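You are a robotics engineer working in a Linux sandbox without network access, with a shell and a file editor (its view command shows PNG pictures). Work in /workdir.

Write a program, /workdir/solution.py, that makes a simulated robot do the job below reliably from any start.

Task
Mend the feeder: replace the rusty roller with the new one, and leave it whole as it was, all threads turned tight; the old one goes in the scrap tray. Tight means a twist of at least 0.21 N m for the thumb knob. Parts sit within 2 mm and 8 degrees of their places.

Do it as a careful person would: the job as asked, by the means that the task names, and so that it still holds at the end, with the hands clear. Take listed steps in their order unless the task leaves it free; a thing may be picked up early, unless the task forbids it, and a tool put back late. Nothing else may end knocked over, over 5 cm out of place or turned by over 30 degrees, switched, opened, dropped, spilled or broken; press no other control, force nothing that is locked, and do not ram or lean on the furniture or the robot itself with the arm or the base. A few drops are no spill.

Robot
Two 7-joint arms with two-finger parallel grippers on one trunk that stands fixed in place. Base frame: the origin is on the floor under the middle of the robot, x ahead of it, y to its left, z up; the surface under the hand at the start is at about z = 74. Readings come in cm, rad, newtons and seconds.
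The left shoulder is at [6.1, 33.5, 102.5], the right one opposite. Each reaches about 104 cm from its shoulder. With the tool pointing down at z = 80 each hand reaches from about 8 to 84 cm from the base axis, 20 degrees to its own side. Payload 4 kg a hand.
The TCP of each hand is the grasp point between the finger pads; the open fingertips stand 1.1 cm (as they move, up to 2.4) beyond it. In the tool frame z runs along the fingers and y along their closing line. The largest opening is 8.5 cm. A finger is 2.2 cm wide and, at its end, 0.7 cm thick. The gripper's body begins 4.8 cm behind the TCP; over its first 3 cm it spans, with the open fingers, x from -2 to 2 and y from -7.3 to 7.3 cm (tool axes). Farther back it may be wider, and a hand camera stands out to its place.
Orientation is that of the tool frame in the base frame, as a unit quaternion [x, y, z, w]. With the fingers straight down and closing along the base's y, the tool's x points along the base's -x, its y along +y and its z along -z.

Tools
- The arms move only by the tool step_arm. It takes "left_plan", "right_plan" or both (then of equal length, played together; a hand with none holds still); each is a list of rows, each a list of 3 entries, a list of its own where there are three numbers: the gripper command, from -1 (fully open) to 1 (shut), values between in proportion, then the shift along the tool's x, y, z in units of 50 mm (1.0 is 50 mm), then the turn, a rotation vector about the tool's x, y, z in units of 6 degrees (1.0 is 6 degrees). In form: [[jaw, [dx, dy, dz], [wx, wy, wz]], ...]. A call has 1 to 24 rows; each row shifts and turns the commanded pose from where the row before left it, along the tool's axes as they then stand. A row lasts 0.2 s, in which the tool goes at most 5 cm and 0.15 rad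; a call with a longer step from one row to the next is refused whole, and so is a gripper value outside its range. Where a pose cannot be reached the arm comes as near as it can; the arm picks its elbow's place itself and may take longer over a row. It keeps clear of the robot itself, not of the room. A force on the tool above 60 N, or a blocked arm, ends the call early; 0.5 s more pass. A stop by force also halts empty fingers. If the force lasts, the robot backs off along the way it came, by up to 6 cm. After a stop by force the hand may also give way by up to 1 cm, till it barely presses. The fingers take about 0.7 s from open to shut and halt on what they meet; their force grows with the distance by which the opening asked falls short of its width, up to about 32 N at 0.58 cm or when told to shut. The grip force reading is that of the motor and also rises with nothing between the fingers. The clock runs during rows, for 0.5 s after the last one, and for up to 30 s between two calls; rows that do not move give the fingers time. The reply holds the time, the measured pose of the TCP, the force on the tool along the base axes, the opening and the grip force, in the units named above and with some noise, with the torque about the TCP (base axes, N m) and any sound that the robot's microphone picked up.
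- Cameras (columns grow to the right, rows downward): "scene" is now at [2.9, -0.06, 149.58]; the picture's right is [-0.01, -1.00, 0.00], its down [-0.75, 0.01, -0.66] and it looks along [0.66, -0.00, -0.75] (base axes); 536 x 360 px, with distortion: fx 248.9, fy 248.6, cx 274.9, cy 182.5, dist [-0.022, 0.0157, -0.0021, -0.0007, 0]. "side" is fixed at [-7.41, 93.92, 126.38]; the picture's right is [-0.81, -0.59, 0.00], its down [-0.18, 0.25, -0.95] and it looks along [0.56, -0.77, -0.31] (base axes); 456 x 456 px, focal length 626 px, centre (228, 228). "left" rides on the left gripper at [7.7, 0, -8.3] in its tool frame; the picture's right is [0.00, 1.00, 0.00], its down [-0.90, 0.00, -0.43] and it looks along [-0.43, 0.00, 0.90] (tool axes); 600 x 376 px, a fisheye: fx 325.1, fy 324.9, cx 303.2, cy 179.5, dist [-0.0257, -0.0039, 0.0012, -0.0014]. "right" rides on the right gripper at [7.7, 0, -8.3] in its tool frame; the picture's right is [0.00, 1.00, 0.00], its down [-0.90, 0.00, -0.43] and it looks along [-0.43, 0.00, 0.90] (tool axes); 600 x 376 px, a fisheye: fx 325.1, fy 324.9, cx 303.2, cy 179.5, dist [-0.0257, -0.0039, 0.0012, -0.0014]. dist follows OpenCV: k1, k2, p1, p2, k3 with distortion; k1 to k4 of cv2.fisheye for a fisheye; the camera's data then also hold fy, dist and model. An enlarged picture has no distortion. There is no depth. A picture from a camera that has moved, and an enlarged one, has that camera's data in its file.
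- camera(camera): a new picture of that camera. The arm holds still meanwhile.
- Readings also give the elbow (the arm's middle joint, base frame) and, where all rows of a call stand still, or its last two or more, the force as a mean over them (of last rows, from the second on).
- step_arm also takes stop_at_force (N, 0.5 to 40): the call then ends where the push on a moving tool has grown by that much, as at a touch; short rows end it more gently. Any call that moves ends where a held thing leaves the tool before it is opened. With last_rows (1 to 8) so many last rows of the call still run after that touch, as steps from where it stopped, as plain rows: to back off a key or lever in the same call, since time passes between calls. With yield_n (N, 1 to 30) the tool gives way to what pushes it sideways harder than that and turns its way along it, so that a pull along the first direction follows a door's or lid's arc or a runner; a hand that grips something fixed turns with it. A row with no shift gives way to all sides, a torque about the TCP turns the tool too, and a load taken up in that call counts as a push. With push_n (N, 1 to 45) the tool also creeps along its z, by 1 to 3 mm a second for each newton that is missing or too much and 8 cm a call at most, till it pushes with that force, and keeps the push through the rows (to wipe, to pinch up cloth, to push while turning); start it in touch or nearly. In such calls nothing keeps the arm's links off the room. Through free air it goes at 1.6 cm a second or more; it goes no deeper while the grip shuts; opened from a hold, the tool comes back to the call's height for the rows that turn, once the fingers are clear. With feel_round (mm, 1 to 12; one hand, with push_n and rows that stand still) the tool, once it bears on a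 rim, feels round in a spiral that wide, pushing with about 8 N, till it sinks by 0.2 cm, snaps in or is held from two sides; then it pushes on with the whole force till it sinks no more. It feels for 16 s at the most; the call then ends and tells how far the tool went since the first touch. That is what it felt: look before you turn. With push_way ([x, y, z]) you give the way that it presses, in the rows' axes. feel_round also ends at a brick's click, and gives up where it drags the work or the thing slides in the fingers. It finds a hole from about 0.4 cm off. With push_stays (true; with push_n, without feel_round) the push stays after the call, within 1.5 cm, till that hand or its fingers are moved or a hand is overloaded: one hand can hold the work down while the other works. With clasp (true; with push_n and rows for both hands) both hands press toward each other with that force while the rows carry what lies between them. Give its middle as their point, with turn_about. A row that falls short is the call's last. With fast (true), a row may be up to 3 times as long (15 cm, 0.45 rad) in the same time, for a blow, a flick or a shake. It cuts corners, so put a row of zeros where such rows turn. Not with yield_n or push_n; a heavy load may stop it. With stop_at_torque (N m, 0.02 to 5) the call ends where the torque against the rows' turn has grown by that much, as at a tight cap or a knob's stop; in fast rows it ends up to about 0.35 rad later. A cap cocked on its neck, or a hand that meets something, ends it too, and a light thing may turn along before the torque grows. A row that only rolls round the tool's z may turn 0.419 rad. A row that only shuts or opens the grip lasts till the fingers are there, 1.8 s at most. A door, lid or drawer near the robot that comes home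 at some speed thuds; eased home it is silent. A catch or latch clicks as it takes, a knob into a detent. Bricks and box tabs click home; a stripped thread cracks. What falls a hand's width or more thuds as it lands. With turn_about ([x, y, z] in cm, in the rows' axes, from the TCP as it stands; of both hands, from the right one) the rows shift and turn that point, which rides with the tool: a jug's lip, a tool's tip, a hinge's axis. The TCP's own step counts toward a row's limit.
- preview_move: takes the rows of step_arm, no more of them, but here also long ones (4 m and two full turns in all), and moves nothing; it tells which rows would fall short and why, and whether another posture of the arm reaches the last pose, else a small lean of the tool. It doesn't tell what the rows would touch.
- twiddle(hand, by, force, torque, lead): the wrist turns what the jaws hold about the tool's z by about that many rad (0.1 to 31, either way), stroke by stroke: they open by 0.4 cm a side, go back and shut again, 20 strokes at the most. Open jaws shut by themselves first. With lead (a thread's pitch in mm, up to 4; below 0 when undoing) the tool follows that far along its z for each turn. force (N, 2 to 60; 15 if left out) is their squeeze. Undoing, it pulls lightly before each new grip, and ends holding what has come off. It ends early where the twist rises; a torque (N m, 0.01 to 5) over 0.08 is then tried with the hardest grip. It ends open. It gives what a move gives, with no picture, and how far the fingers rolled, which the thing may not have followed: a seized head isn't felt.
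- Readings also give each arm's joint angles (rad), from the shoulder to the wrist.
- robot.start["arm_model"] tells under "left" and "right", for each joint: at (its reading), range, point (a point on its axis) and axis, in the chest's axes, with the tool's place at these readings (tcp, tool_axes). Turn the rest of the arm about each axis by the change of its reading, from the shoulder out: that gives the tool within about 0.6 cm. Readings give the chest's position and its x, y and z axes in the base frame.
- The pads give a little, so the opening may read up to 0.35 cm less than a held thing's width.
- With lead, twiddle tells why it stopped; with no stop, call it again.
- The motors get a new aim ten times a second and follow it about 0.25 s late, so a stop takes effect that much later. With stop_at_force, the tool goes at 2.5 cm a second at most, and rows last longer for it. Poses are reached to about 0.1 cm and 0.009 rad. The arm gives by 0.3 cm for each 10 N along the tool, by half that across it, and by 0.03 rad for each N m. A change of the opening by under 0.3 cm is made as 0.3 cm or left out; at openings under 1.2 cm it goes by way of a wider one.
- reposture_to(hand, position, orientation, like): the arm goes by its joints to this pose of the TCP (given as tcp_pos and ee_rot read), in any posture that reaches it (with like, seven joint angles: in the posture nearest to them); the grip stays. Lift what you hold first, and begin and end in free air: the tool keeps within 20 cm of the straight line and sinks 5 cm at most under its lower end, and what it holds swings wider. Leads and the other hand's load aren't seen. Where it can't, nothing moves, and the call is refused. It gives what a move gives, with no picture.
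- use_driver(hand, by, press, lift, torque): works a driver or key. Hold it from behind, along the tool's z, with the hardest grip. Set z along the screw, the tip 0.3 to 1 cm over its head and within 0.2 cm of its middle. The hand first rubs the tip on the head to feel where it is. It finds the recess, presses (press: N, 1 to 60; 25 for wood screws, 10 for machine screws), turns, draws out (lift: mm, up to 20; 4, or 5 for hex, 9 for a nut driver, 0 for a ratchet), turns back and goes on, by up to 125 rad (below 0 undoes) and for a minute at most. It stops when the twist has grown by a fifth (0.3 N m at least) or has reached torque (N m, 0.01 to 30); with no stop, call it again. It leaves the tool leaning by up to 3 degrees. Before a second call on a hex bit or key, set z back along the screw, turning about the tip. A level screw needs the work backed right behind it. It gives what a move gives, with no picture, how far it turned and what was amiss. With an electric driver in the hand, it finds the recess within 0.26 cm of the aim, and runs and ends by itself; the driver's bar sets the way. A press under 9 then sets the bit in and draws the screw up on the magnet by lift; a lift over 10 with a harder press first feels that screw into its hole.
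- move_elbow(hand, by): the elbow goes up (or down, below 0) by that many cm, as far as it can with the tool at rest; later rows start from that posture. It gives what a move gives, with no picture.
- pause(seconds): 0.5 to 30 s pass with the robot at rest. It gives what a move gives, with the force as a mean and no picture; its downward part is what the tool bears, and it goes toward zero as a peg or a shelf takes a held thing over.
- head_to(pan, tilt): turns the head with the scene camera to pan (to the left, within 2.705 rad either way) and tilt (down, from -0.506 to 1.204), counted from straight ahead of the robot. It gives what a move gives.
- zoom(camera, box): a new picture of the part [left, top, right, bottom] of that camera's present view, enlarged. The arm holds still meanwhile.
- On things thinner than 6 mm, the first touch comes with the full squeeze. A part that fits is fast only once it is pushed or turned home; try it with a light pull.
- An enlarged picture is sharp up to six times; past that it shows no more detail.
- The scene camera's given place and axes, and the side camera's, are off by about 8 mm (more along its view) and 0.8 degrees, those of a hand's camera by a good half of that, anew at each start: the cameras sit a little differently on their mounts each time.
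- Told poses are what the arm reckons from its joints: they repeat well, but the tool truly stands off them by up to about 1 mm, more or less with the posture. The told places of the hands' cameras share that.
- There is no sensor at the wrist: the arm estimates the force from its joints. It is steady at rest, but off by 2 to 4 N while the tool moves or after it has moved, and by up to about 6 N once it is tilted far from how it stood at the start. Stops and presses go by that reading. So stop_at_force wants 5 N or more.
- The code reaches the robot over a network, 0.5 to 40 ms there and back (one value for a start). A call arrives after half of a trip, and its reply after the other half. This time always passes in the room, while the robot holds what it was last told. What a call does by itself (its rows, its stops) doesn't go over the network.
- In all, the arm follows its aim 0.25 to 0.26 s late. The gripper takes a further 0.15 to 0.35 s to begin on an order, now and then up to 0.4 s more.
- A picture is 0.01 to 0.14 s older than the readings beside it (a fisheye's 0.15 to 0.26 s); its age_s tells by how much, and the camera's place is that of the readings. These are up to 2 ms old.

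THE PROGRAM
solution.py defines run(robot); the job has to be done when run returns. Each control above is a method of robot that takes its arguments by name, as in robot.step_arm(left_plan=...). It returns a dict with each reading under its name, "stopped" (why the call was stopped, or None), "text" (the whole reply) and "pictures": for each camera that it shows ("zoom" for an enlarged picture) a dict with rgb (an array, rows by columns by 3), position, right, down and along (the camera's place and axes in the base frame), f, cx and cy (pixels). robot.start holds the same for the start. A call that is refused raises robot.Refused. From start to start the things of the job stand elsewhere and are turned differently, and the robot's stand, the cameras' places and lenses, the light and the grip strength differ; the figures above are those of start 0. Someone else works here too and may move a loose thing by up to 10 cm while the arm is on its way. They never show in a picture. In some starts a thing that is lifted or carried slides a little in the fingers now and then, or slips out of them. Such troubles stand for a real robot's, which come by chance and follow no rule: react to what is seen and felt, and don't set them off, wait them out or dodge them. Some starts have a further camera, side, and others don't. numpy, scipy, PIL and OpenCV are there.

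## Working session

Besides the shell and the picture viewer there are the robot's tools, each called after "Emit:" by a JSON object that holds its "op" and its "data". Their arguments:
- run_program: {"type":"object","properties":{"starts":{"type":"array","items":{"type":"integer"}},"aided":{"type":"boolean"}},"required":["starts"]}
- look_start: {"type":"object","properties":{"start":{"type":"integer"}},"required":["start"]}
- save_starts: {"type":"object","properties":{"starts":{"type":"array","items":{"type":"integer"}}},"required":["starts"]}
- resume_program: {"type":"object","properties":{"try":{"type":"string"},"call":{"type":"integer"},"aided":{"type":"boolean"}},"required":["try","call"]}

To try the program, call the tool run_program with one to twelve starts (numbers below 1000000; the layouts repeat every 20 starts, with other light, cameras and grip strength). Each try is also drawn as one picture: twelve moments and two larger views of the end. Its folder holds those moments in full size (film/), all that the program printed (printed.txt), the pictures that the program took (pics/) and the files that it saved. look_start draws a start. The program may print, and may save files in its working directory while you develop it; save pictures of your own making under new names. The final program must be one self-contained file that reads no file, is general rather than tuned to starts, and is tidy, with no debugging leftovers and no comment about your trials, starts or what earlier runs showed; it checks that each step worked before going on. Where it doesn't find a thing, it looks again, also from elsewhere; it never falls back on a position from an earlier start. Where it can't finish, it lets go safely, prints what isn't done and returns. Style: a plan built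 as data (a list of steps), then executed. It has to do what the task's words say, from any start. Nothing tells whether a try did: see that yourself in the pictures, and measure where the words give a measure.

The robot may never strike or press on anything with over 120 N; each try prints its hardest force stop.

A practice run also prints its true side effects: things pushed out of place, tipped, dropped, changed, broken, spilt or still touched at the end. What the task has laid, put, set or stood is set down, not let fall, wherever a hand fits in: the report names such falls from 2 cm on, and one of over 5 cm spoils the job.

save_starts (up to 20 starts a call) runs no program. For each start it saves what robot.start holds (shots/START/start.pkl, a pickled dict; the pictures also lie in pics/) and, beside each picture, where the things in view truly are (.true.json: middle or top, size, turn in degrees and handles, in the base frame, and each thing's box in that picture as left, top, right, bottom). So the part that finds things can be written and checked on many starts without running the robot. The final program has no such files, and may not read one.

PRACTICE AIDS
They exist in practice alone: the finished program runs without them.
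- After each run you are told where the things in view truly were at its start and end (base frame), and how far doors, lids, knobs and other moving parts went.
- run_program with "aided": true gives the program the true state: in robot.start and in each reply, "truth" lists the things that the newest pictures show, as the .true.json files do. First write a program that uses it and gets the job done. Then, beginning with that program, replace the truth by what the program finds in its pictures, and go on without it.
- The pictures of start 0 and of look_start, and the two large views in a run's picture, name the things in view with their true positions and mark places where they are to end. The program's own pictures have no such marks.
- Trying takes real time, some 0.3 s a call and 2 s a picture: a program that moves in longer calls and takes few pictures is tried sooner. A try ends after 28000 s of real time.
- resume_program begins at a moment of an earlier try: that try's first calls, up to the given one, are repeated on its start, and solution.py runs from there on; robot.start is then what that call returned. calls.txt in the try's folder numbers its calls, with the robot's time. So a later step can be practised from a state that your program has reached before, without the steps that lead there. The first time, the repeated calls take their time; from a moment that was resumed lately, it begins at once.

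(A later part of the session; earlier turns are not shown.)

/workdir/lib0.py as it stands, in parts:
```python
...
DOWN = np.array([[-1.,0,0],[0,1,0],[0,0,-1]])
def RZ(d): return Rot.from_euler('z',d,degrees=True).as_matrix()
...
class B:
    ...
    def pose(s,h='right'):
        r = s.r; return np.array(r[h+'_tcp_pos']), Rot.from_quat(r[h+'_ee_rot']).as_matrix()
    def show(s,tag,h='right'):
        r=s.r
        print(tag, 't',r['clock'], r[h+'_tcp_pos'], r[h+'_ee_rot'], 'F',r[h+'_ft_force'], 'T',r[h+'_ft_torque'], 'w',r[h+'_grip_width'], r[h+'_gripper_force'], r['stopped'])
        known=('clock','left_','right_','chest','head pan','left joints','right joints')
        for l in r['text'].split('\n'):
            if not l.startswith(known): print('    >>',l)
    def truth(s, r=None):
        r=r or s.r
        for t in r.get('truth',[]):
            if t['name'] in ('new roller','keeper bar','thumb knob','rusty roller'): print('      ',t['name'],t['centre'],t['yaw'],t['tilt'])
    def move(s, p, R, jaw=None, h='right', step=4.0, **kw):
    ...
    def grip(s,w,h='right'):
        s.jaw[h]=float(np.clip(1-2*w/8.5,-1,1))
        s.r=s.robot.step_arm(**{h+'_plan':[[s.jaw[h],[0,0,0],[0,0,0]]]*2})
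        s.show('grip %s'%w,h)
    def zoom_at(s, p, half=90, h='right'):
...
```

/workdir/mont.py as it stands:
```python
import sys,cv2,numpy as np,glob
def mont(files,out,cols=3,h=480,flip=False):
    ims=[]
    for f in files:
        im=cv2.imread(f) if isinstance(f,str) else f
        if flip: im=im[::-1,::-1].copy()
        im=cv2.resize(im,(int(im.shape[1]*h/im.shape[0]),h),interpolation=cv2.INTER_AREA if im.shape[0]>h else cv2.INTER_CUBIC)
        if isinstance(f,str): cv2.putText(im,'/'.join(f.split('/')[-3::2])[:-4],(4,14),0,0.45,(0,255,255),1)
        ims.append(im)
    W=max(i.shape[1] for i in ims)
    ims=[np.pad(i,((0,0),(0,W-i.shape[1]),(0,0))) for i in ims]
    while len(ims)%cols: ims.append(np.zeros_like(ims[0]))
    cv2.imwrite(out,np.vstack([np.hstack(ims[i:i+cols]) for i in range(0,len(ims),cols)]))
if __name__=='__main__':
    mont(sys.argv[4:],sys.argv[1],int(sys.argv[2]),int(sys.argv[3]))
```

View /workdir/v/a.png

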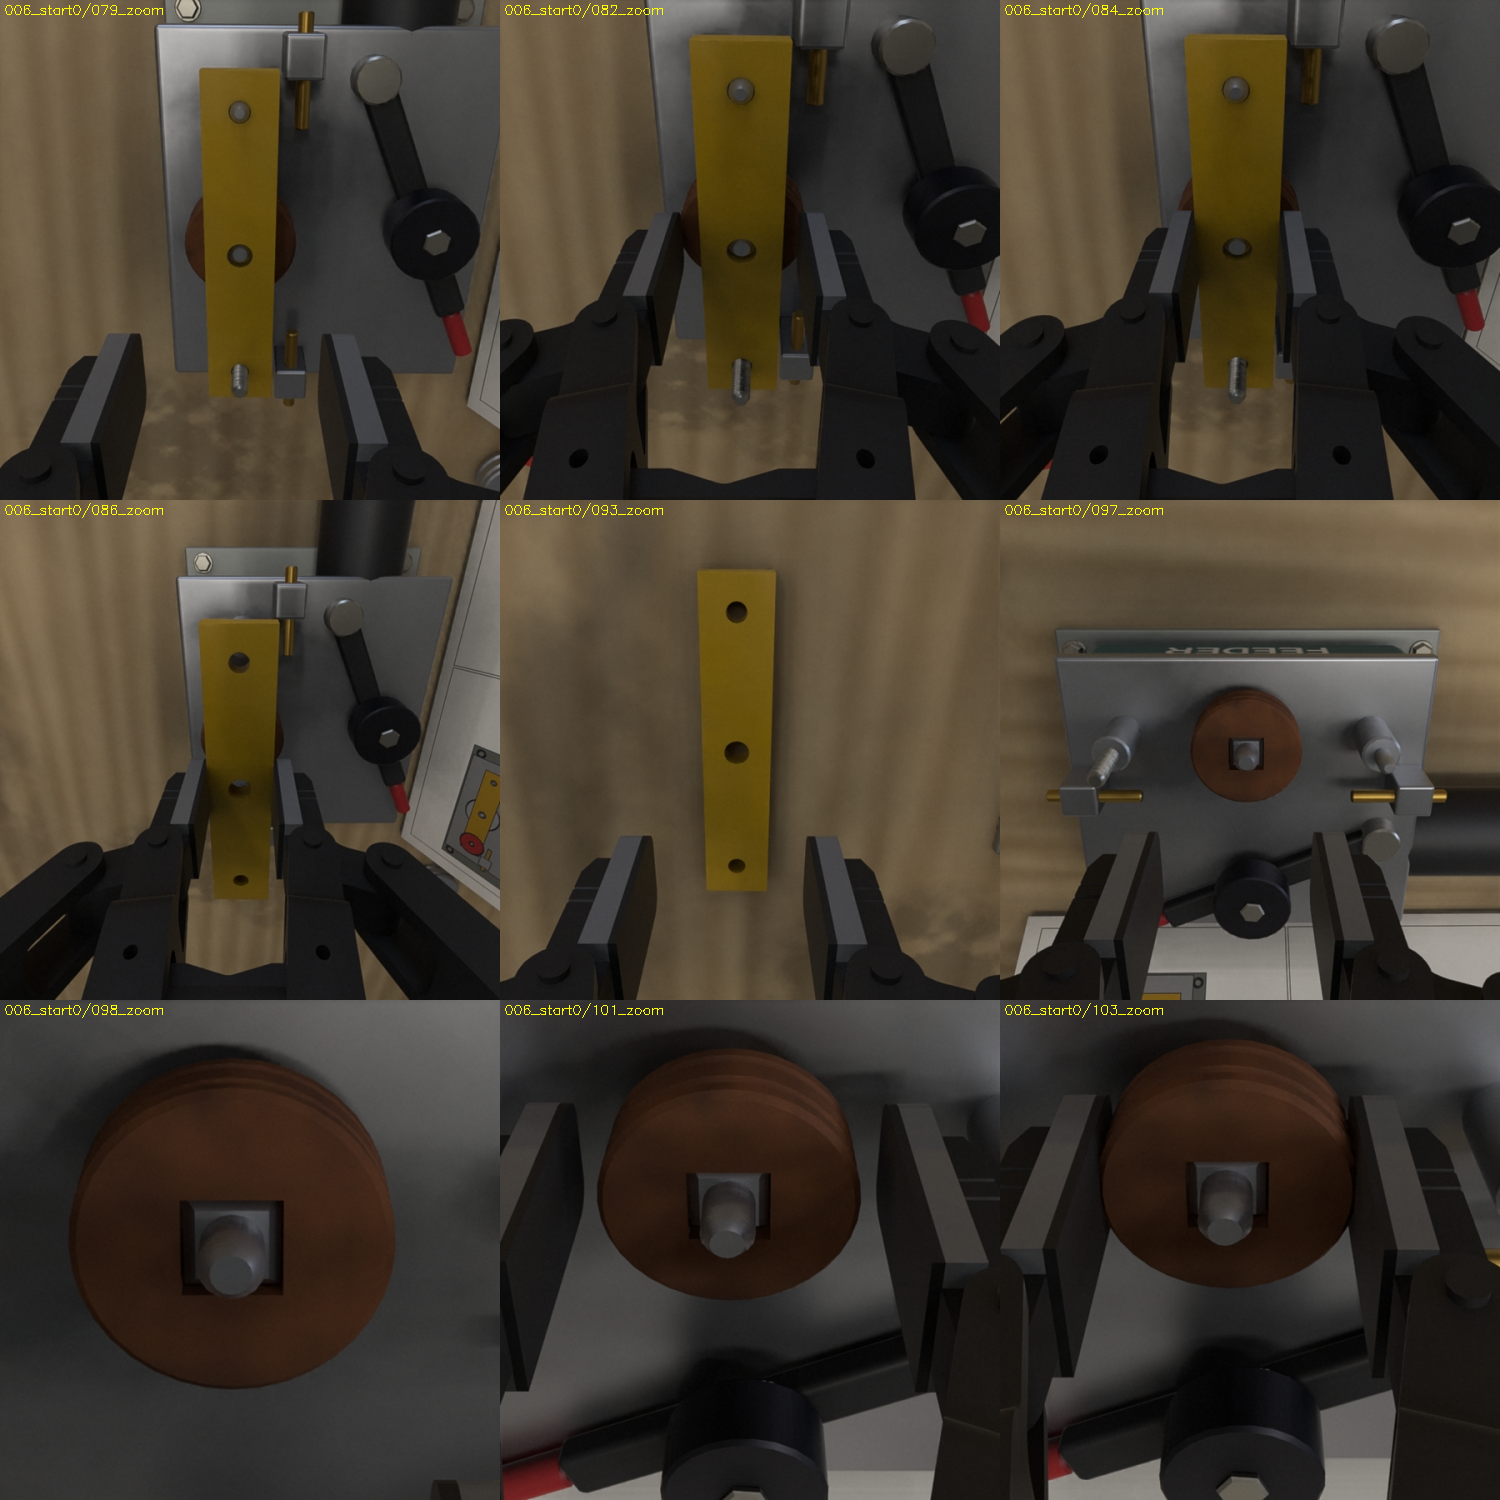

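View /workdir/v/b.png

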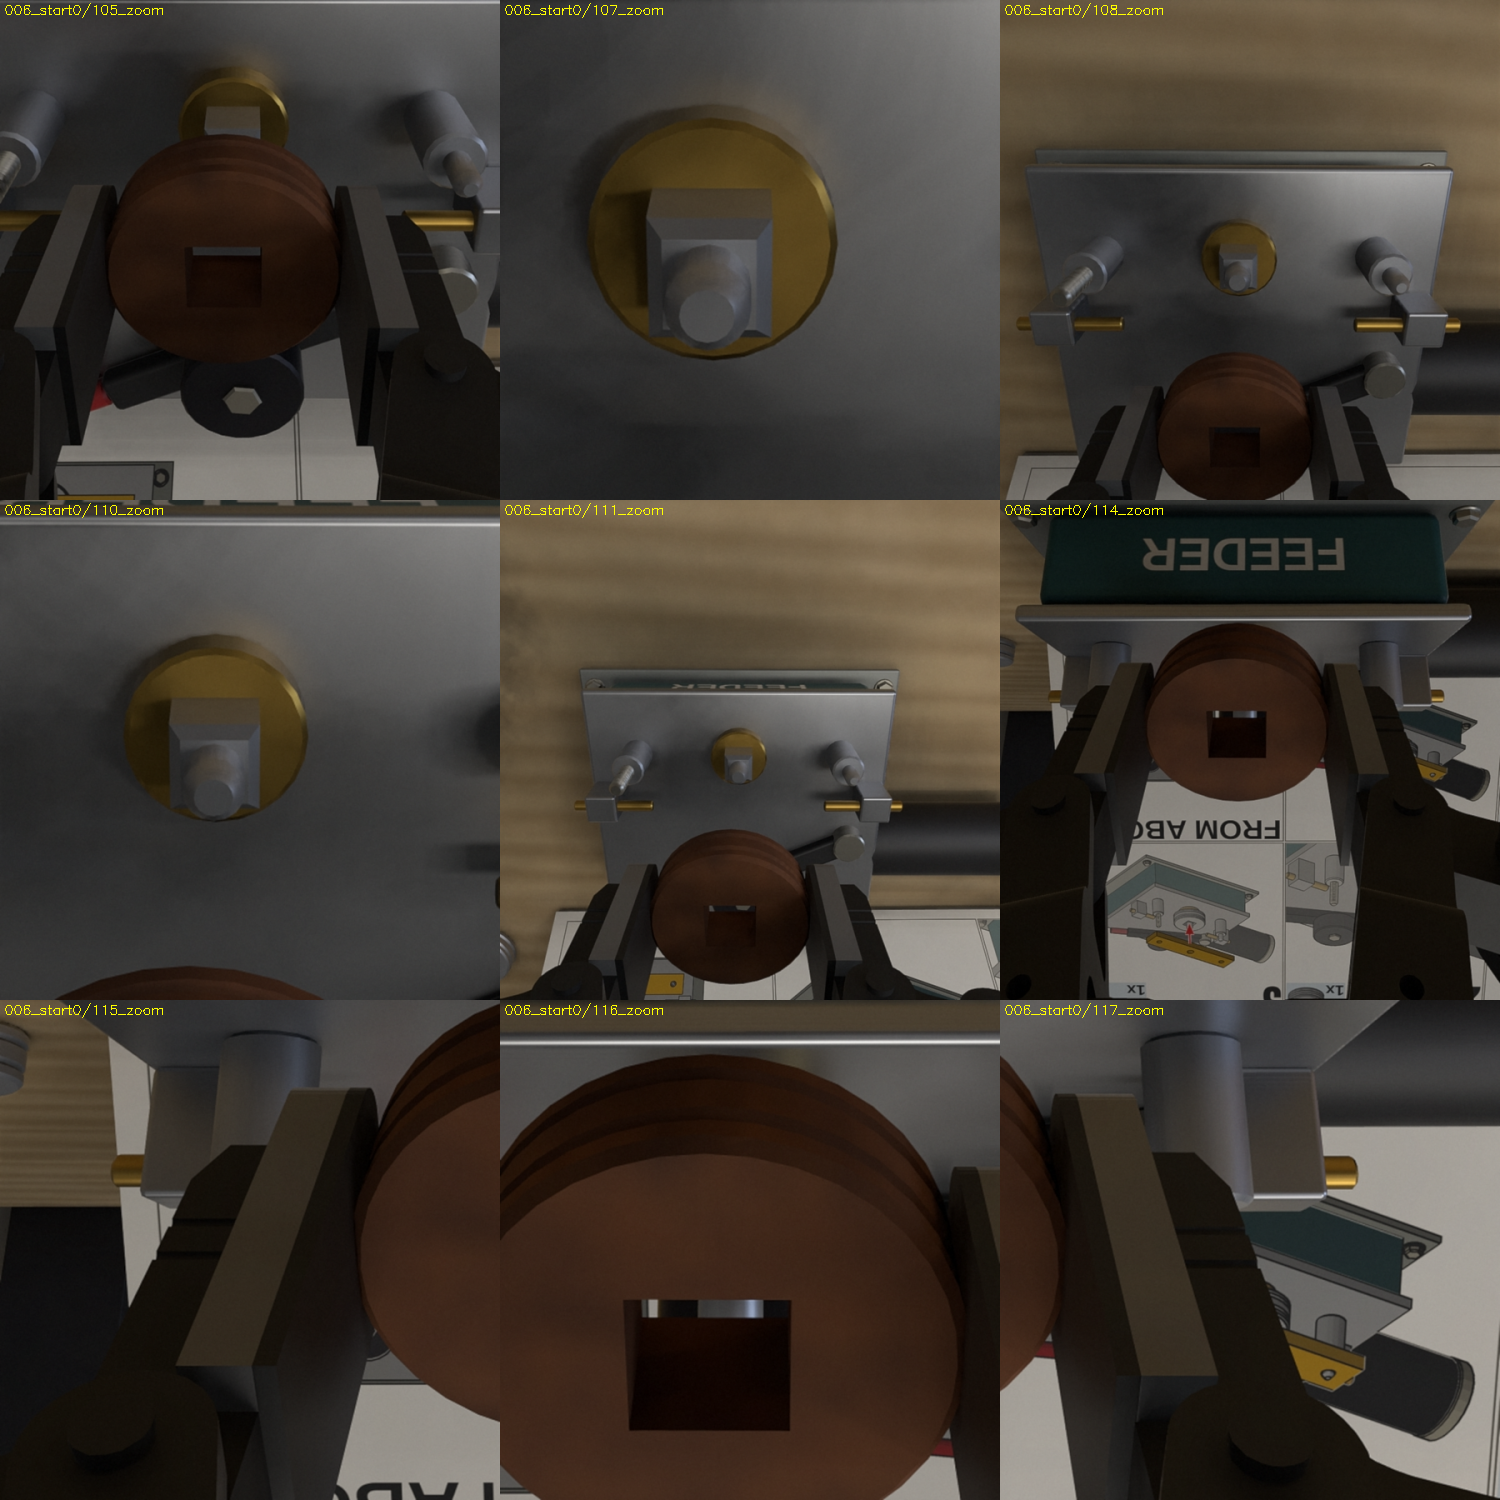

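```bash
cd /workdir && cat lib0.py > solution.py; cat >> solution.py <<'EOF'
def run(robot):
    b=B(robot); b.jaw['right']=1
    def rows(rr,**kw):
        b.r=robot.step_arm(right_plan=rr,**kw); b.show(str(rr[0][1:])+'x%d'%len(rr))
    Z=[1,[0,0,0],[0,0,0]]
    rows([Z]); rows([Z]*3)
    for i in range(3): rows([[1,[0.004,0,0],[0,0,0]]])
    for i in range(3): rows([[1,[-0.004,0,0],[0,0,0]]])
    for i in range(3): rows([[1,[0,0.01,0],[0,0,0]]])
    for i in range(3): rows([[1,[0,-0.01,0],[0,0,0]]])
    for i in range(3): rows([[1,[0,0,0],[0.03,0,0]]])
    for i in range(3): rows([[1,[0,0,0],[-0.03,0,0]]])
    rows([Z]*10)
    for dx,dy,a,kw in ((0,0,0,{}),(0.15,0,0,{}),(0,0.15,5,{}),(0.15,0.1,8,dict(yield_n=2)),(0.15,0,0,dict(yield_n=2))):
        R=RZ(a)@DOWN
        b.move([61.3+dx,-1+dy,84.3],R)
        try:
            b.move([61.3+dx,-1+dy,81.3],R,step=0.15,stop_at_force=10,**kw)
        except robot.Refused as e: print('refused',e)
        b.r=robot.pause(seconds=0.5); b.show('pause')
        b.truth(b.zoom_at([61.3,-1,80],90))
        p,R=b.pose()
        b.move(p*[1,1,0]+[0,0,85],R,step=0.5)
EOF
```

```text
(no output)
```

Emit:
{"op": "resume_program", "data": {"try": "runs/006_start0", "call": 88, "aided": true}}

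```text
start 0: the program ran to its end; ended at 365 s after 46 calls; force stops 0; side effects: wd worn is still touched; picture: runs/007_start0/film.png
truly, at the start (base frame, cm): new roller middle [77.4, -18.7, 74.7], turned 84.0 degrees; keeper bar middle [61.3, -1.0, 81.3], turned -90.0 degrees; thumb knob middle [61.3, -5.8, 82.5], turned -90.0 degrees; rusty roller middle [61.3, -1.0, 80.1], turned -90.0 degrees; scrap tray top [63.1, 25.0, 74.4], turned -90.0 degrees; scrap tray middle [63.1, 25.0, 75.4], turned -90.0 degrees
truly, at the end (base frame, cm): new roller middle [77.4, -18.7, 74.7], turned 84.0 degrees; keeper bar middle [47.9, -4.9, 74.4], turned -90.0 degrees; thumb knob middle [48.0, -21.9, 74.8], turned -90.0 degrees; rusty roller middle [61.4, -1.1, 82.7], turned -91.0 degrees; scrap tray top [63.1, 25.0, 74.4], turned -90.0 degrees; leaflet middle [83.3, 7.9, 87.3], turned -90.0 degrees; scrap tray middle [63.1, 25.0, 75.4], turned -90.0 degrees; drilled pipe middle [58.6, 47.5, 77.4], turned -90.0 degrees; clamp strap middle [69.0, 40.0, 74.5], turned -90.0 degrees
as asked; the commanded pose now lies on the row's line, as far along as the tool got
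    >> stopped in row 15 (right hand): the force on the tool changed by as much as was asked; the commanded pose now lies on the row's line, as far along as the tool got
pause t 347.9 [61.29, -0.97, 82.86] [-0.039, 0.999, 0.0, 0.0] F [-1.1, -2.9, 0.8] T [-0.03, 0.06, 0.04] w 4.01 31.6 None
       new roller [77.4, -18.7, 74.7] 84.0 0
       keeper bar [47.9, -4.9, 74.4] -90.0 0
       thumb knob [48.0, -21.9, 74.8] -90.0 0
       rusty roller [61.3, -1.0, 81.2] -85.0 0
move [61.29 -0.97 85.  ] t 349.5 [61.32, -0.83, 85.0] [-0.04, 0.999, 0.002, 0.001] F [-0.3, -1.4, -1.3] T [0.24, 0.27, 0.11] w 4.01 31.7 None
move [61.45 -0.9  84.3 ] t 350.2 [61.42, -0.87, 84.33] [-0.072, 0.997, -0.003, 0.0] F [-2.0, 0.9, -0.1] T [-0.19, -0.13, 0.14] w 4.01 31.6 None
move [61.45 -0.9  81.3 ] t 353.6 [61.41, -0.98, 82.88] [-0.071, 0.997, 0.0, -0.019] F [-0.9, -0.2, 1.6] T [-0.13, 0.14, 0.03] w 4.01 31.8 stopped in row 15 (right hand): the force on the tool changed by as much as was asked; the commanded pose now lies on the row's line, as far along as the tool got
    >> stopped in row 15 (right hand): the force on the tool changed by as much as was asked; the commanded pose now lies on the row's line, as far along as the tool got
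pause t 354.6 [61.41, -0.98, 82.88] [-0.071, 0.997, 0.0, -0.019] F [-0.8, -0.4, 1.0] T [-0.14, 0.18, 0.02] w 4.01 31.5 None
       new roller [77.4, -18.7, 74.7] 84.0 0
       keeper bar [47.9, -4.9, 74.4] -90.0 0
       thumb knob [48.0, -21.9, 74.8] -90.0 0
       rusty roller [61.4, -1.0, 81.2] -82.0 2
move [61.41 -0.98 85.  ] t 356.2 [61.47, -0.96, 84.99] [-0.072, 0.997, 0.001, -0.018] F [-0.9, -0.6, -2.9] T [0.04, 0.01, -0.01] w 4.01 31.1 None
move [61.45 -1.   84.3 ] t 357.1 [61.43, -1.01, 84.38] [-0.001, 1.0, 0.0, 0.001] F [-1.7, 1.0, -2.2] T [-0.16, 0.03, 0.14] w 4.01 32.1 None
move [61.45 -1.   81.3 ] t 361.8 [61.36, -0.99, 81.77] [0.006, 1.0, 0.005, -0.011] F [-4.0, -0.5, 7.2] T [-0.14, -0.01, 0.0] w 4.01 32.0 None
pause t 362.8 [61.36, -0.99, 81.76] [0.006, 1.0, 0.005, -0.011] F [-4.1, -0.7, 6.8] T [-0.11, -0.03, 0.0] w 4.01 31.4 None
       new roller [77.4, -18.7, 74.7] 84.0 0
       keeper bar [47.9, -4.9, 74.4] -90.0 0
       thumb knob [48.0, -21.9, 74.8] -90.0 0
       rusty roller [61.3, -1.0, 80.1] -91.0 1
move [61.36 -0.99 85.  ] t 364.8 [61.4, -1.08, 84.38] [0.006, 1.0, 0.004, -0.012] F [-1.1, 0.9, -2.5] T [-0.13, 0.11, -0.11] w 4.01 31.2 None
```

```bash
cd /workdir && grep -vE 'new roller|keeper|thumb|>>' runs/007_start0/printed.txt | cut -c1-170
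```

```text
[[0, 0, 0], [0, 0, 0]]x1 t 309.2 [61.31, -1.07, 85.66] [0.0, 1.0, 0.0, -0.003] F [0.3, -0.2, -2.5] T [-0.07, 0.11, -0.09] w 4.01 31.7 None
[[0, 0, 0], [0, 0, 0]]x3 t 310.3 [61.3, -1.07, 85.65] [0.0, 1.0, 0.0, -0.003] F [0.2, -0.4, -2.5] T [-0.03, 0.09, -0.09] w 4.01 31.5 None
[[0.004, 0, 0], [0, 0, 0]]x1 t 311.0 [61.3, -1.07, 85.65] [0.0, 1.0, 0.0, -0.003] F [0.3, -0.2, -2.2] T [-0.06, 0.12, -0.09] w 4.01 31.6 None
[[0.004, 0, 0], [0, 0, 0]]x1 t 311.7 [61.3, -1.07, 85.65] [0.0, 1.0, 0.0, -0.003] F [0.4, -0.1, -2.4] T [-0.07, 0.13, -0.09] w 4.01 30.7 None
[[0.004, 0, 0], [0, 0, 0]]x1 t 312.4 [61.3, -1.06, 85.65] [0.0, 1.0, 0.0, -0.003] F [0.3, -0.1, -2.6] T [-0.07, 0.13, -0.08] w 4.01 31.4 None
[[-0.004, 0, 0], [0, 0, 0]]x1 t 313.2 [61.3, -1.07, 85.65] [0.0, 1.0, 0.0, -0.003] F [0.3, -0.2, -2.2] T [-0.05, 0.11, -0.09] w 4.01 31.5 None
[[-0.004, 0, 0], [0, 0, 0]]x1 t 313.9 [61.3, -1.07, 85.65] [0.0, 1.0, 0.0, -0.003] F [0.4, -0.3, -2.5] T [-0.04, 0.12, -0.08] w 4.01 31.6 None
[[-0.004, 0, 0], [0, 0, 0]]x1 t 314.6 [61.3, -1.07, 85.65] [0.0, 1.0, 0.0, -0.003] F [0.3, -0.1, -2.4] T [-0.07, 0.1, -0.09] w 4.01 31.6 None
[[0, 0.01, 0], [0, 0, 0]]x1 t 315.3 [61.3, -1.07, 85.65] [0.0, 1.0, 0.0, -0.003] F [0.2, -0.2, -2.6] T [-0.05, 0.1, -0.08] w 4.01 32.0 None
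[[0, 0.01, 0], [0, 0, 0]]x1 t 316.0 [61.28, -0.98, 85.6] [0.0, 1.0, 0.0, -0.003] F [0.6, -0.7, -2.7] T [0.06, 0.15, -0.04] w 4.01 31.9 None
[[0, 0.01, 0], [0, 0, 0]]x1 t 316.7 [61.28, -0.98, 85.61] [0.0, 1.0, 0.0, -0.003] F [0.6, -0.8, -2.7] T [0.07, 0.14, -0.03] w 4.01 31.8 None
[[0, -0.01, 0], [0, 0, 0]]x1 t 317.4 [61.29, -0.98, 85.62] [0.0, 1.0, 0.0, -0.003] F [0.6, -0.8, -2.7] T [0.07, 0.15, -0.04] w 4.01 31.5 None
[[0, -0.01, 0], [0, 0, 0]]x1 t 318.1 [61.29, -0.98, 85.61] [0.0, 1.0, 0.0, -0.003] F [0.6, -0.9, -2.6] T [0.08, 0.15, -0.04] w 4.01 31.7 None
[[0, -0.01, 0], [0, 0, 0]]x1 t 318.9 [61.29, -1.1, 85.69] [0.0, 1.0, 0.0, -0.003] F [0.5, -0.3, -2.9] T [0.0, 0.1, -0.01] w 4.01 31.5 None
[[0, 0, 0], [0.03, 0, 0]]x1 t 319.6 [61.3, -1.1, 85.64] [0.0, 1.0, 0.0, -0.003] F [0.8, 0.0, -3.0] T [-0.04, 0.15, -0.01] w 4.01 31.7 None
[[0, 0, 0], [0.03, 0, 0]]x1 t 320.3 [61.31, -1.1, 85.64] [0.0, 1.0, 0.0, -0.003] F [0.7, -0.2, -3.1] T [-0.02, 0.13, -0.02] w 4.01 31.9 None
[[0, 0, 0], [0.03, 0, 0]]x1 t 321.8 [61.31, -1.08, 85.69] [0.0, 1.0, -0.004, -0.003] F [1.1, -0.3, -1.9] T [0.06, 0.22, 0.05] w 4.01 31.2 None
[[0, 0, 0], [-0.03, 0, 0]]x1 t 322.5 [61.31, -1.09, 85.7] [0.0, 1.0, 0.0, -0.003] F [-0.4, 0.0, 0.0] T [0.02, 0.05, 0.07] w 4.01 31.0 None
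[[0, 0, 0], [-0.03, 0, 0]]x1 t 323.3 [61.33, -1.09, 85.72] [0.0, 1.0, 0.0, -0.003] F [-0.3, -0.3, -0.2] T [0.07, 0.06, 0.06] w 4.01 31.6 None
[[0, 0, 0], [-0.03, 0, 0]]x1 t 324.1 [61.33, -1.09, 85.7] [0.0, 1.0, 0.0, -0.003] F [-0.4, -0.3, -0.2] T [0.07, 0.05, 0.07] w 4.01 31.9 None
[[0, 0, 0], [0, 0, 0]]x10 t 326.6 [61.33, -1.09, 85.71] [0.0, 1.0, 0.0, -0.003] F [-0.2, -0.2, -0.3] T [0.06, 0.08, 0.07] w 4.01 31.5 None
move [61.3 -1.  84.3] t 327.3 [61.26, -0.94, 84.37] [0.0, 1.0, -0.001, 0.003] F [0.3, -0.1, -0.6] T [-0.09, 0.29, 0.13] w 4.01 31.7 None
move [61.3 -1.  81.3] t 332.0 [61.34, -0.97, 81.75] [0.0, 1.0, 0.001, 0.0] F [-3.2, -1.0, 6.8] T [-0.33, 0.31, 0.04] w 4.01 32.2 None
pause t 333.0 [61.34, -0.97, 81.75] [0.0, 1.0, 0.001, 0.001] F [-3.2, -1.3, 6.9] T [-0.3, 0.31, 0.05] w 4.01 31.3 None
       rusty roller [61.3, -0.9, 80.1] -90.0 0
move [61.34 -0.97 85.  ] t 335.7 [61.27, -1.06, 84.28] [-0.001, 1.0, 0.003, -0.001] F [-0.1, -0.4, -2.4] T [0.16, 0.18, 0.32] w 4.01 31.4 None
move [61.45 -1.   84.3 ] t 336.6 [61.47, -0.94, 84.31] [-0.001, 1.0, 0.003, -0.001] F [-0.9, -0.2, -2.8] T [0.13, -0.01, 0.33] w 4.01 31.8 None
move [61.45 -1.   81.3 ] t 340.1 [61.37, -0.9, 82.87] [-0.001, 1.0, -0.002, -0.003] F [-3.1, 0.1, 1.2] T [-0.16, 0.06, 0.12] w 4.01 31.6 stopped in row 15 (right hand): t
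pause t 341.1 [61.37, -0.9, 82.87] [-0.001, 1.0, -0.002, -0.002] F [-3.2, -0.1, 1.1] T [-0.14, 0.04, 0.15] w 4.01 32.0 None
       rusty roller [61.4, -0.9, 81.2] -90.0 0
move [61.37 -0.9  85.  ] t 342.7 [61.49, -0.96, 85.04] [-0.001, 1.0, -0.002, -0.001] F [-1.4, -0.6, -3.5] T [0.18, 0.01, -0.08] w 4.01 31.7 None
move [61.3  -0.85 84.3 ] t 343.4 [61.34, -0.78, 84.23] [-0.041, 0.999, -0.002, -0.001] F [-1.2, -1.1, -1.6] T [0.17, 0.06, 0.02] w 4.01 31.6 None
move [61.3  -0.85 81.3 ] t 346.9 [61.29, -0.97, 82.86] [-0.039, 0.999, 0.0, 0.0] F [-1.3, -3.2, 0.7] T [0.02, 0.04, 0.04] w 4.01 31.5 stopped in row 15 (right hand): the 
pause t 347.9 [61.29, -0.97, 82.86] [-0.039, 0.999, 0.0, 0.0] F [-1.1, -2.9, 0.8] T [-0.03, 0.06, 0.04] w 4.01 31.6 None
       rusty roller [61.3, -1.0, 81.2] -85.0 0
move [61.29 -0.97 85.  ] t 349.5 [61.32, -0.83, 85.0] [-0.04, 0.999, 0.002, 0.001] F [-0.3, -1.4, -1.3] T [0.24, 0.27, 0.11] w 4.01 31.7 None
move [61.45 -0.9  84.3 ] t 350.2 [61.42, -0.87, 84.33] [-0.072, 0.997, -0.003, 0.0] F [-2.0, 0.9, -0.1] T [-0.19, -0.13, 0.14] w 4.01 31.6 None
move [61.45 -0.9  81.3 ] t 353.6 [61.41, -0.98, 82.88] [-0.071, 0.997, 0.0, -0.019] F [-0.9, -0.2, 1.6] T [-0.13, 0.14, 0.03] w 4.01 31.8 stopped in row 15 (right hand): 
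pause t 354.6 [61.41, -0.98, 82.88] [-0.071, 0.997, 0.0, -0.019] F [-0.8, -0.4, 1.0] T [-0.14, 0.18, 0.02] w 4.01 31.5 None
       rusty roller [61.4, -1.0, 81.2] -82.0 2
move [61.41 -0.98 85.  ] t 356.2 [61.47, -0.96, 84.99] [-0.072, 0.997, 0.001, -0.018] F [-0.9, -0.6, -2.9] T [0.04, 0.01, -0.01] w 4.01 31.1 None
move [61.45 -1.   84.3 ] t 357.1 [61.43, -1.01, 84.38] [-0.001, 1.0, 0.0, 0.001] F [-1.7, 1.0, -2.2] T [-0.16, 0.03, 0.14] w 4.01 32.1 None
move [61.45 -1.   81.3 ] t 361.8 [61.36, -0.99, 81.77] [0.006, 1.0, 0.005, -0.011] F [-4.0, -0.5, 7.2] T [-0.14, -0.01, 0.0] w 4.01 32.0 None
pause t 362.8 [61.36, -0.99, 81.76] [0.006, 1.0, 0.005, -0.011] F [-4.1, -0.7, 6.8] T [-0.11, -0.03, 0.0] w 4.01 31.4 None
       rusty roller [61.3, -1.0, 80.1] -91.0 1
move [61.36 -0.99 85.  ] t 364.8 [61.4, -1.08, 84.38] [0.006, 1.0, 0.004, -0.012] F [-1.1, 0.9, -2.5] T [-0.13, 0.11, -0.11] w 4.01 31.2 None
```

```bash
cd /workdir && grep -n '' runs/007_start0/calls.txt | sed -n 106,116p; cat lib0.py > solution.py; cat >> solution.py <<'EOF'
def run(robot):
    b=B(robot); b.jaw['right']=1
    def rows(rr,**kw):
        b.r=robot.step_arm(right_plan=rr,**kw); b.show(str(rr[0][1:])+'x%d'%len(rr)+str(kw))
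    Z=[1,[0,0,0],[0,0,0]]
    rows([Z]*3,yield_n=1.5)
    rows([[1,[0,0,-0.03],[0,0,0]]])
    b.grip(5.0)
    b.move([61.3,-1,88],DOWN)
    Rb=RZ(-90)@DOWN
    b.move([47.9,-4.9,88],Rb)
    b.grip(3.6)
    b.move([47.9,-4.9,78],Rb)
    b.move([47.9,-4.9,76.55],Rb)
    b.grip(0)
    b.move([47.9,-4.9,87],Rb)
    b.move([61.3,-1,87],Rb)
    b.truth(b.zoom_at([61.3,-1,84],150))
    for dx,dy,a in ((0,0,0),(0.12,0,0),(0,0.12,0),(0,0,1.5),(0.2,0.1,0),(0,0,0)):
        R=RZ(a)@Rb
        b.move([61.3+dx,-1+dy,85.9],R)
        b.move([61.3+dx,-1+dy,83.2],R,step=0.15,stop_at_force=8,yield_n=1.5)
        b.r=robot.pause(seconds=0.5); b.show('pause')
        b.truth(b.zoom_at([61.3,-1,82],150))
        rows([Z]*5,push_n=8,yield_n=1.5)
        b.truth(b.zoom_at([61.3,-1,82],150))
        p,R=b.pose()
        if (dx,dy,a)==(0,0,0) and b.r['clock']>t0 if 't0' in dir() else False: break
        t0=b.r['clock']
        b.move(p*[1,1,0]+[0,0,86.5],R,step=0.5)
    b.grip(3.6)
    b.move([61.3,-1,90],Rb)
    b.move([48,-21.9,90],DOWN)
    b.grip(4.2)
    b.move([48,-21.9,78],DOWN)
    b.move([48,-21.9,76.7],DOWN)
    b.grip(0)
    b.move([48,-21.9,87],DOWN)
    b.move([61.3,-5.8,87],DOWN)
    b.truth(b.zoom_at([61.3,-5.8,84],100))
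    b.move([61.3,-5.8,86],DOWN)
    b.move([61.3,-5.8,84.3],DOWN,step=0.1,stop_at_force=6,yield_n=1.5)
    b.truth(b.zoom_at([61.3,-5.8,83],100))
    rows([Z]*5,push_n=4,yield_n=1.5)
    b.truth(b.zoom_at([61.3,-5.8,83],100))
    for i in range(5):
        b.r=robot.twiddle(hand='right',by=25,lead=1.0,force=20,torque=0.3); b.show('twiddle'); print(b.r['right_joint angles'], [k for k in b.r if not k.startswith(('left','right'))])
        b.truth(b.zoom_at([61.3,-5.8,83],100))
        if b.r['stopped']: break
EOF
```

```text
106:106 322.5 s step_arm
107:107 323.3 s step_arm
108:108 324.1 s step_arm
109:109 326.6 s step_arm
110:110 327.3 s step_arm
111:111 332.0 s step_arm
112:112 333.0 s pause
113:113 333.0 s zoom
114:114 335.7 s step_arm
115:115 336.6 s step_arm
116:116 340.1 s step_arm
```

Emit:
{"op": "resume_program", "data": {"try": "runs/007_start0", "call": 112, "aided": true}}

```text
start 0: the program ran to its end; ended at 599 s after 74 calls; force stops 0; side effects: none; picture: runs/008_start0/film.png
truly, at the start (base frame, cm): new roller middle [77.4, -18.7, 74.7], turned 84.0 degrees; keeper bar middle [61.3, -1.0, 81.3], turned -90.0 degrees; thumb knob middle [61.3, -5.8, 82.5], turned -90.0 degrees; rusty roller middle [61.3, -1.0, 80.1], turned -90.0 degrees; scrap tray top [63.1, 25.0, 74.4], turned -90.0 degrees; scrap tray middle [63.1, 25.0, 75.4], turned -90.0 degrees
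truly, at the end (base frame, cm): new roller middle [77.4, -18.7, 74.7], turned 84.0 degrees; keeper bar middle [55.5, -2.3, 74.4], turned -90.0 degrees; thumb knob middle [61.3, -5.8, 82.5], turned -89.0 degrees; rusty roller middle [61.3, -1.0, 80.1], turned -90.0 degrees; scrap tray top [63.1, 25.0, 74.4], turned -90.0 degrees; leaflet middle [83.3, 7.9, 87.3], turned -90.0 degrees; scrap tray middle [63.1, 25.0, 75.4], turned -90.0 degrees; drilled pipe middle [58.6, 47.5, 77.4], turned -90.0 degrees
the commanded pose now lies on the row's line, as far along as the tool got
    >> stopped in row 12 (right hand): the force on the tool changed by as much as was asked; the commanded pose now lies on the row's line, as far along as the tool got
       new roller [77.4, -18.7, 74.7] 84.0 0
       keeper bar [55.5, -2.3, 74.4] -90.0 0
       thumb knob [61.3, -5.8, 83.1] -90.0 0
       rusty roller [61.3, -1.0, 80.1] -90.0 0
[[0, 0, 0], [0, 0, 0]]x5{'push_n': 4, 'yield_n': 1.5} t 419.4 [61.3, -5.78, 85.08] [-0.001, 1.0, -0.001, 0.004] F [-1.5, -1.4, 4.5] T [0.03, 0.01, 0.17] w 3.0 31.8 None
       new roller [77.4, -18.7, 74.7] 84.0 0
       keeper bar [55.5, -2.3, 74.4] -90.0 0
       thumb knob [61.3, -5.8, 83.1] -90.0 0
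       rusty roller [61.3, -1.0, 80.1] -90.0 0
twiddle t 487.2 [61.35, -5.8, 85.01] [-0.42, 0.907, 0.002, -0.004] F [-0.8, -1.0, -1.2] T [0.07, 0.13, 0.12] w 4.49 0.0 None
    >> fingers rolled: 17.977
    >> strokes: 6
[0.688, 0.941, 0.536, 1.091, -0.456, 1.229, -2.459] ['stopped', 'text', 'clock', 'chest position', 'chest axes', 'head pan, tilt', 'fingers rolled', 'strokes', 'truth', 'pictures']
       new roller [77.4, -18.7, 74.7] 84.0 0
       keeper bar [55.5, -2.3, 74.4] -90.0 0
       thumb knob [61.3, -5.8, 82.8] -40.0 0
       rusty roller [61.3, -1.0, 80.1] -90.0 0
twiddle t 548.6 [61.28, -5.75, 84.87] [-0.257, 0.966, 0.003, 0.002] F [-0.8, -1.0, -1.0] T [0.1, 0.1, -0.14] w 4.49 0.0 None
    >> fingers rolled: 12.915
    >> strokes: 5
[0.717, 0.942, 0.599, 1.117, -0.515, 1.216, -2.768] ['stopped', 'text', 'clock', 'chest position', 'chest axes', 'head pan, tilt', 'fingers rolled', 'strokes', 'truth', 'pictures']
       new roller [77.4, -18.7, 74.7] 84.0 0
       keeper bar [55.5, -2.3, 74.4] -90.0 0
       thumb knob [61.3, -5.8, 82.6] -59.0 0
       rusty roller [61.3, -1.0, 80.1] -90.0 0
twiddle t 599.0 [61.3, -5.79, 84.88] [0.999, -0.045, 0.0, -0.007] F [-1.6, -1.7, -1.2] T [0.2, -0.13, -0.07] w 4.49 0.1 the twist at the wrist rose to the torque asked for
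    >> fingers rolled: 6.51
    >> strokes: 5
    >> stopped: the twist at the wrist rose to the torque asked for
[0.456, 0.894, 0.014, 1.105, -0.026, 1.136, -0.525] ['stopped', 'text', 'clock', 'chest position', 'chest axes', 'head pan, tilt', 'fingers rolled', 'strokes', 'truth', 'pictures']
       new roller [77.4, -18.7, 74.7] 84.0 0
       keeper bar [55.5, -2.3, 74.4] -90.0 0
       thumb knob [61.3, -5.8, 82.5] -89.0 0
       rusty roller [61.3, -1.0, 80.1] -90.0 0
```

```bash
cd /workdir && grep -vE 'new roller|rusty|thumb|>> stopped in' runs/008_start0/printed.txt | cut -c1-210 | head -30;  grep -vE 'new roller|rusty|keeper|>> stopped in' runs/008_start0/printed.txt | cut -c1-210 | tail -32 | head -14; F=($(ls runs/008_start0/pics/*zoom.png | tail -19)); python3 mont.py v/a.png 4 350 ${F[@]:0:3} ${F[@]:13:5}
```

```text
[[0, 0, 0], [0, 0, 0]]x3{'yield_n': 1.5} t 334.1 [61.32, -0.96, 81.75] [0.0, 1.0, 0.001, 0.001] F [-3.2, -1.3, 6.7] T [-0.31, 0.32, 0.03] w 4.01 31.7 None
[[0, 0, -0.03], [0, 0, 0]]x1{} t 334.8 [61.32, -0.96, 81.75] [0.0, 1.0, 0.001, 0.0] F [-2.7, -1.0, 5.4] T [-0.29, 0.31, 0.04] w 4.01 31.5 None
grip 5.0 t 337.0 [61.31, -0.96, 81.76] [-0.001, 1.0, 0.002, -0.001] F [-0.6, 0.7, -0.8] T [-0.22, 0.28, 0.07] w 4.99 0.0 None
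move [61.3 -1.  88. ] t 338.6 [61.31, -1.0, 87.49] [0.0, 1.0, 0.002, -0.001] F [-0.4, 0.9, -0.2] T [-0.27, 0.17, -0.06] w 4.99 0.1 None
move [47.9 -4.9 88. ] t 341.6 [47.9, -4.94, 88.04] [0.71, 0.704, 0.0, -0.001] F [-0.3, 1.5, -0.2] T [-0.39, 0.13, 0.14] w 4.99 0.0 None
grip 3.6 t 342.9 [47.89, -4.91, 87.98] [0.706, 0.708, 0.0, -0.001] F [-0.9, 0.8, -1.2] T [-0.31, 0.05, 0.1] w 3.6 0.1 None
move [47.9 -4.9 78. ] t 344.0 [47.95, -4.88, 78.03] [0.71, 0.705, 0.001, 0.001] F [-0.6, -0.6, -0.5] T [0.09, 0.11, 0.18] w 3.6 0.1 None
move [47.9  -4.9  76.55] t 344.7 [47.89, -4.94, 76.5] [0.707, 0.707, -0.002, -0.001] F [-1.2, -0.3, 0.5] T [0.04, 0.03, 0.08] w 3.6 0.1 None
grip 0 t 346.2 [47.8, -4.93, 76.51] [0.707, 0.707, -0.002, -0.001] F [-0.9, -0.6, 0.9] T [0.05, 0.13, 0.14] w 2.4 32.0 None
move [47.9 -4.9 87. ] t 347.3 [47.94, -4.89, 87.01] [0.707, 0.707, -0.001, -0.001] F [-0.5, -0.5, -2.2] T [0.05, 0.05, 0.05] w 2.4 32.2 None
move [61.3 -1.  87. ] t 348.7 [61.1, -0.97, 86.95] [0.707, 0.708, -0.001, 0.001] F [-1.0, -1.2, -1.7] T [0.11, 0.22, -0.02] w 0.0 25.7 stopped in row 4 (right hand): the held thing left the tool; the commanded 
    >> heard: thud
       keeper bar [55.5, -2.3, 74.4] -90.0 0
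move [61.3 -1.  85.9] t 349.4 [61.29, -1.05, 85.9] [0.706, 0.708, 0.0, 0.001] F [-1.1, -1.2, 1.2] T [0.17, 0.17, 0.1] w 0.0 25.3 None
move [61.3 -1.  83.2] t 353.6 [61.38, -0.93, 84.08] [0.706, 0.708, -0.018, 0.023] F [-0.2, 0.0, 2.6] T [-0.05, 0.24, 0.11] w 0.0 25.7 stopped in row 19 (right hand): the force on the tool changed by as much as 
pause t 354.6 [61.38, -0.92, 84.08] [0.706, 0.708, -0.017, 0.022] F [0.3, -0.2, 2.0] T [-0.05, 0.3, 0.11] w 0.0 25.9 None
       keeper bar [55.5, -2.3, 74.4] -90.0 0
[[0, 0, 0], [0, 0, 0]]x5{'push_n': 8, 'yield_n': 1.5} t 356.1 [61.38, -0.92, 84.08] [0.706, 0.708, -0.017, 0.023] F [-1.6, -1.2, 7.6] T [-0.07, 0.32, 0.11] w 0.0 26.1 None
       keeper bar [55.5, -2.3, 74.4] -90.0 0
move [61.38 -0.92 86.5 ] t 358.4 [61.31, -1.04, 86.05] [0.706, 0.708, -0.017, 0.022] F [-1.8, 1.0, -1.9] T [-0.24, -0.11, 0.08] w 0.0 25.0 None
move [61.42 -1.   85.9 ] t 359.1 [61.37, -1.02, 85.97] [0.706, 0.708, 0.002, 0.002] F [-1.2, 0.1, -0.7] T [-0.14, 0.03, 0.14] w 0.0 26.0 None
move [61.42 -1.   83.2 ] t 363.2 [61.44, -1.05, 84.07] [0.713, 0.701, -0.009, -0.006] F [-0.1, 0.6, 0.2] T [-0.22, 0.21, 0.09] w 0.0 25.8 stopped in row 18 (right hand): the force on the tool changed by as much
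pause t 364.2 [61.46, -1.04, 84.07] [0.713, 0.701, -0.009, -0.006] F [-0.3, 1.0, 0.2] T [-0.31, 0.18, 0.09] w 0.0 25.9 None
       keeper bar [55.5, -2.3, 74.4] -90.0 0
[[0, 0, 0], [0, 0, 0]]x5{'push_n': 8, 'yield_n': 1.5} t 365.7 [61.45, -1.04, 84.06] [0.713, 0.701, -0.006, -0.005] F [-1.1, 0.1, 8.1] T [-0.24, 0.25, 0.08] w 0.0 25.5 None
       keeper bar [55.5, -2.3, 74.4] -90.0 0
move [61.45 -1.04 86.5 ] t 367.2 [61.35, -1.08, 86.03] [0.713, 0.701, -0.006, -0.005] F [1.0, -1.5, 0.0] T [0.22, 0.36, 0.1] w 0.0 25.0 None
move [61.3  -0.88 85.9 ] t 368.0 [61.28, -0.87, 85.85] [0.706, 0.708, -0.002, -0.001] F [-0.1, -1.2, 0.2] T [0.15, 0.31, 0.09] w 0.0 25.3 None
move [61.3  -0.88 83.2 ] t 371.8 [61.19, -0.74, 84.07] [0.709, 0.705, 0.003, 0.025] F [-0.5, -1.5, 1.0] T [0.25, 0.13, 0.01] w 0.0 25.6 stopped in row 17 (right hand): the force on the tool changed by as much a
pause t 372.8 [61.19, -0.74, 84.07] [0.709, 0.705, 0.003, 0.025] F [-0.1, -1.9, 0.5] T [0.31, 0.15, 0.0] w 0.0 25.8 None
       thumb knob [48.0, -21.9, 74.8] -90.0 0
grip 3.6 t 403.4 [61.33, -1.01, 84.07] [0.706, 0.708, -0.012, 0.004] F [-1.6, 0.6, 0.5] T [-0.13, 0.0, 0.21] w 3.6 0.1 None
move [61.3 -1.  90. ] t 404.4 [61.19, -1.04, 89.48] [0.706, 0.708, -0.003, 0.001] F [-1.9, 0.5, -1.5] T [0.12, -0.08, 0.07] w 3.6 0.1 None
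move [ 48.  -21.9  90. ] t 407.3 [47.99, -21.85, 89.93] [-0.001, 1.0, 0.002, 0.001] F [0.4, 2.0, -0.7] T [-0.35, 0.26, 0.07] w 3.6 0.1 None
grip 4.2 t 408.4 [48.0, -21.85, 89.94] [-0.001, 1.0, 0.002, 0.001] F [0.2, 2.0, -0.9] T [-0.32, 0.2, 0.08] w 4.2 0.1 None
move [ 48.  -21.9  78. ] t 409.5 [47.94, -21.95, 77.98] [0.003, 1.0, -0.003, -0.003] F [-0.5, -0.5, 0.6] T [-0.06, -0.11, 0.12] w 4.2 0.0 None
move [ 48.  -21.9  76.7] t 410.2 [48.04, -21.86, 76.73] [-0.001, 1.0, 0.002, 0.003] F [-2.0, -0.9, -0.2] T [0.05, -0.32, 0.14] w 4.2 0.2 None
grip 0 t 411.5 [48.03, -21.87, 76.75] [-0.001, 1.0, 0.002, 0.003] F [-2.3, -0.7, -0.1] T [0.03, -0.36, 0.14] w 3.0 32.0 None
move [ 48.  -21.9  87. ] t 412.6 [48.03, -21.97, 86.97] [0.0, 1.0, 0.002, 0.0] F [-2.3, 0.2, -2.0] T [0.07, -0.08, 0.01] w 3.0 31.9 None
move [61.3 -5.8 87. ] t 414.4 [61.32, -5.8, 86.81] [0.0, 1.0, -0.002, -0.001] F [-1.6, -1.6, -1.4] T [0.17, -0.09, 0.02] w 3.0 31.9 None
       thumb knob [61.3, -5.8, 84.8] -90.0 0
move [61.3 -5.8 86. ] t 415.1 [61.35, -5.74, 86.08] [-0.001, 1.0, -0.001, 0.0] F [0.3, -1.2, 0.5] T [0.17, -0.01, 0.0] w 3.0 31.7 None
move [61.3 -5.8 84.3] t 417.8 [61.3, -5.78, 85.08] [-0.001, 1.0, -0.001, 0.004] F [-0.1, -0.7, -0.2] T [0.08, -0.02, 0.17] w 3.0 31.6 stopped in row 12 (right hand): the force on the tool changed by as much as 
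       thumb knob [61.3, -5.8, 83.1] -90.0 0
```

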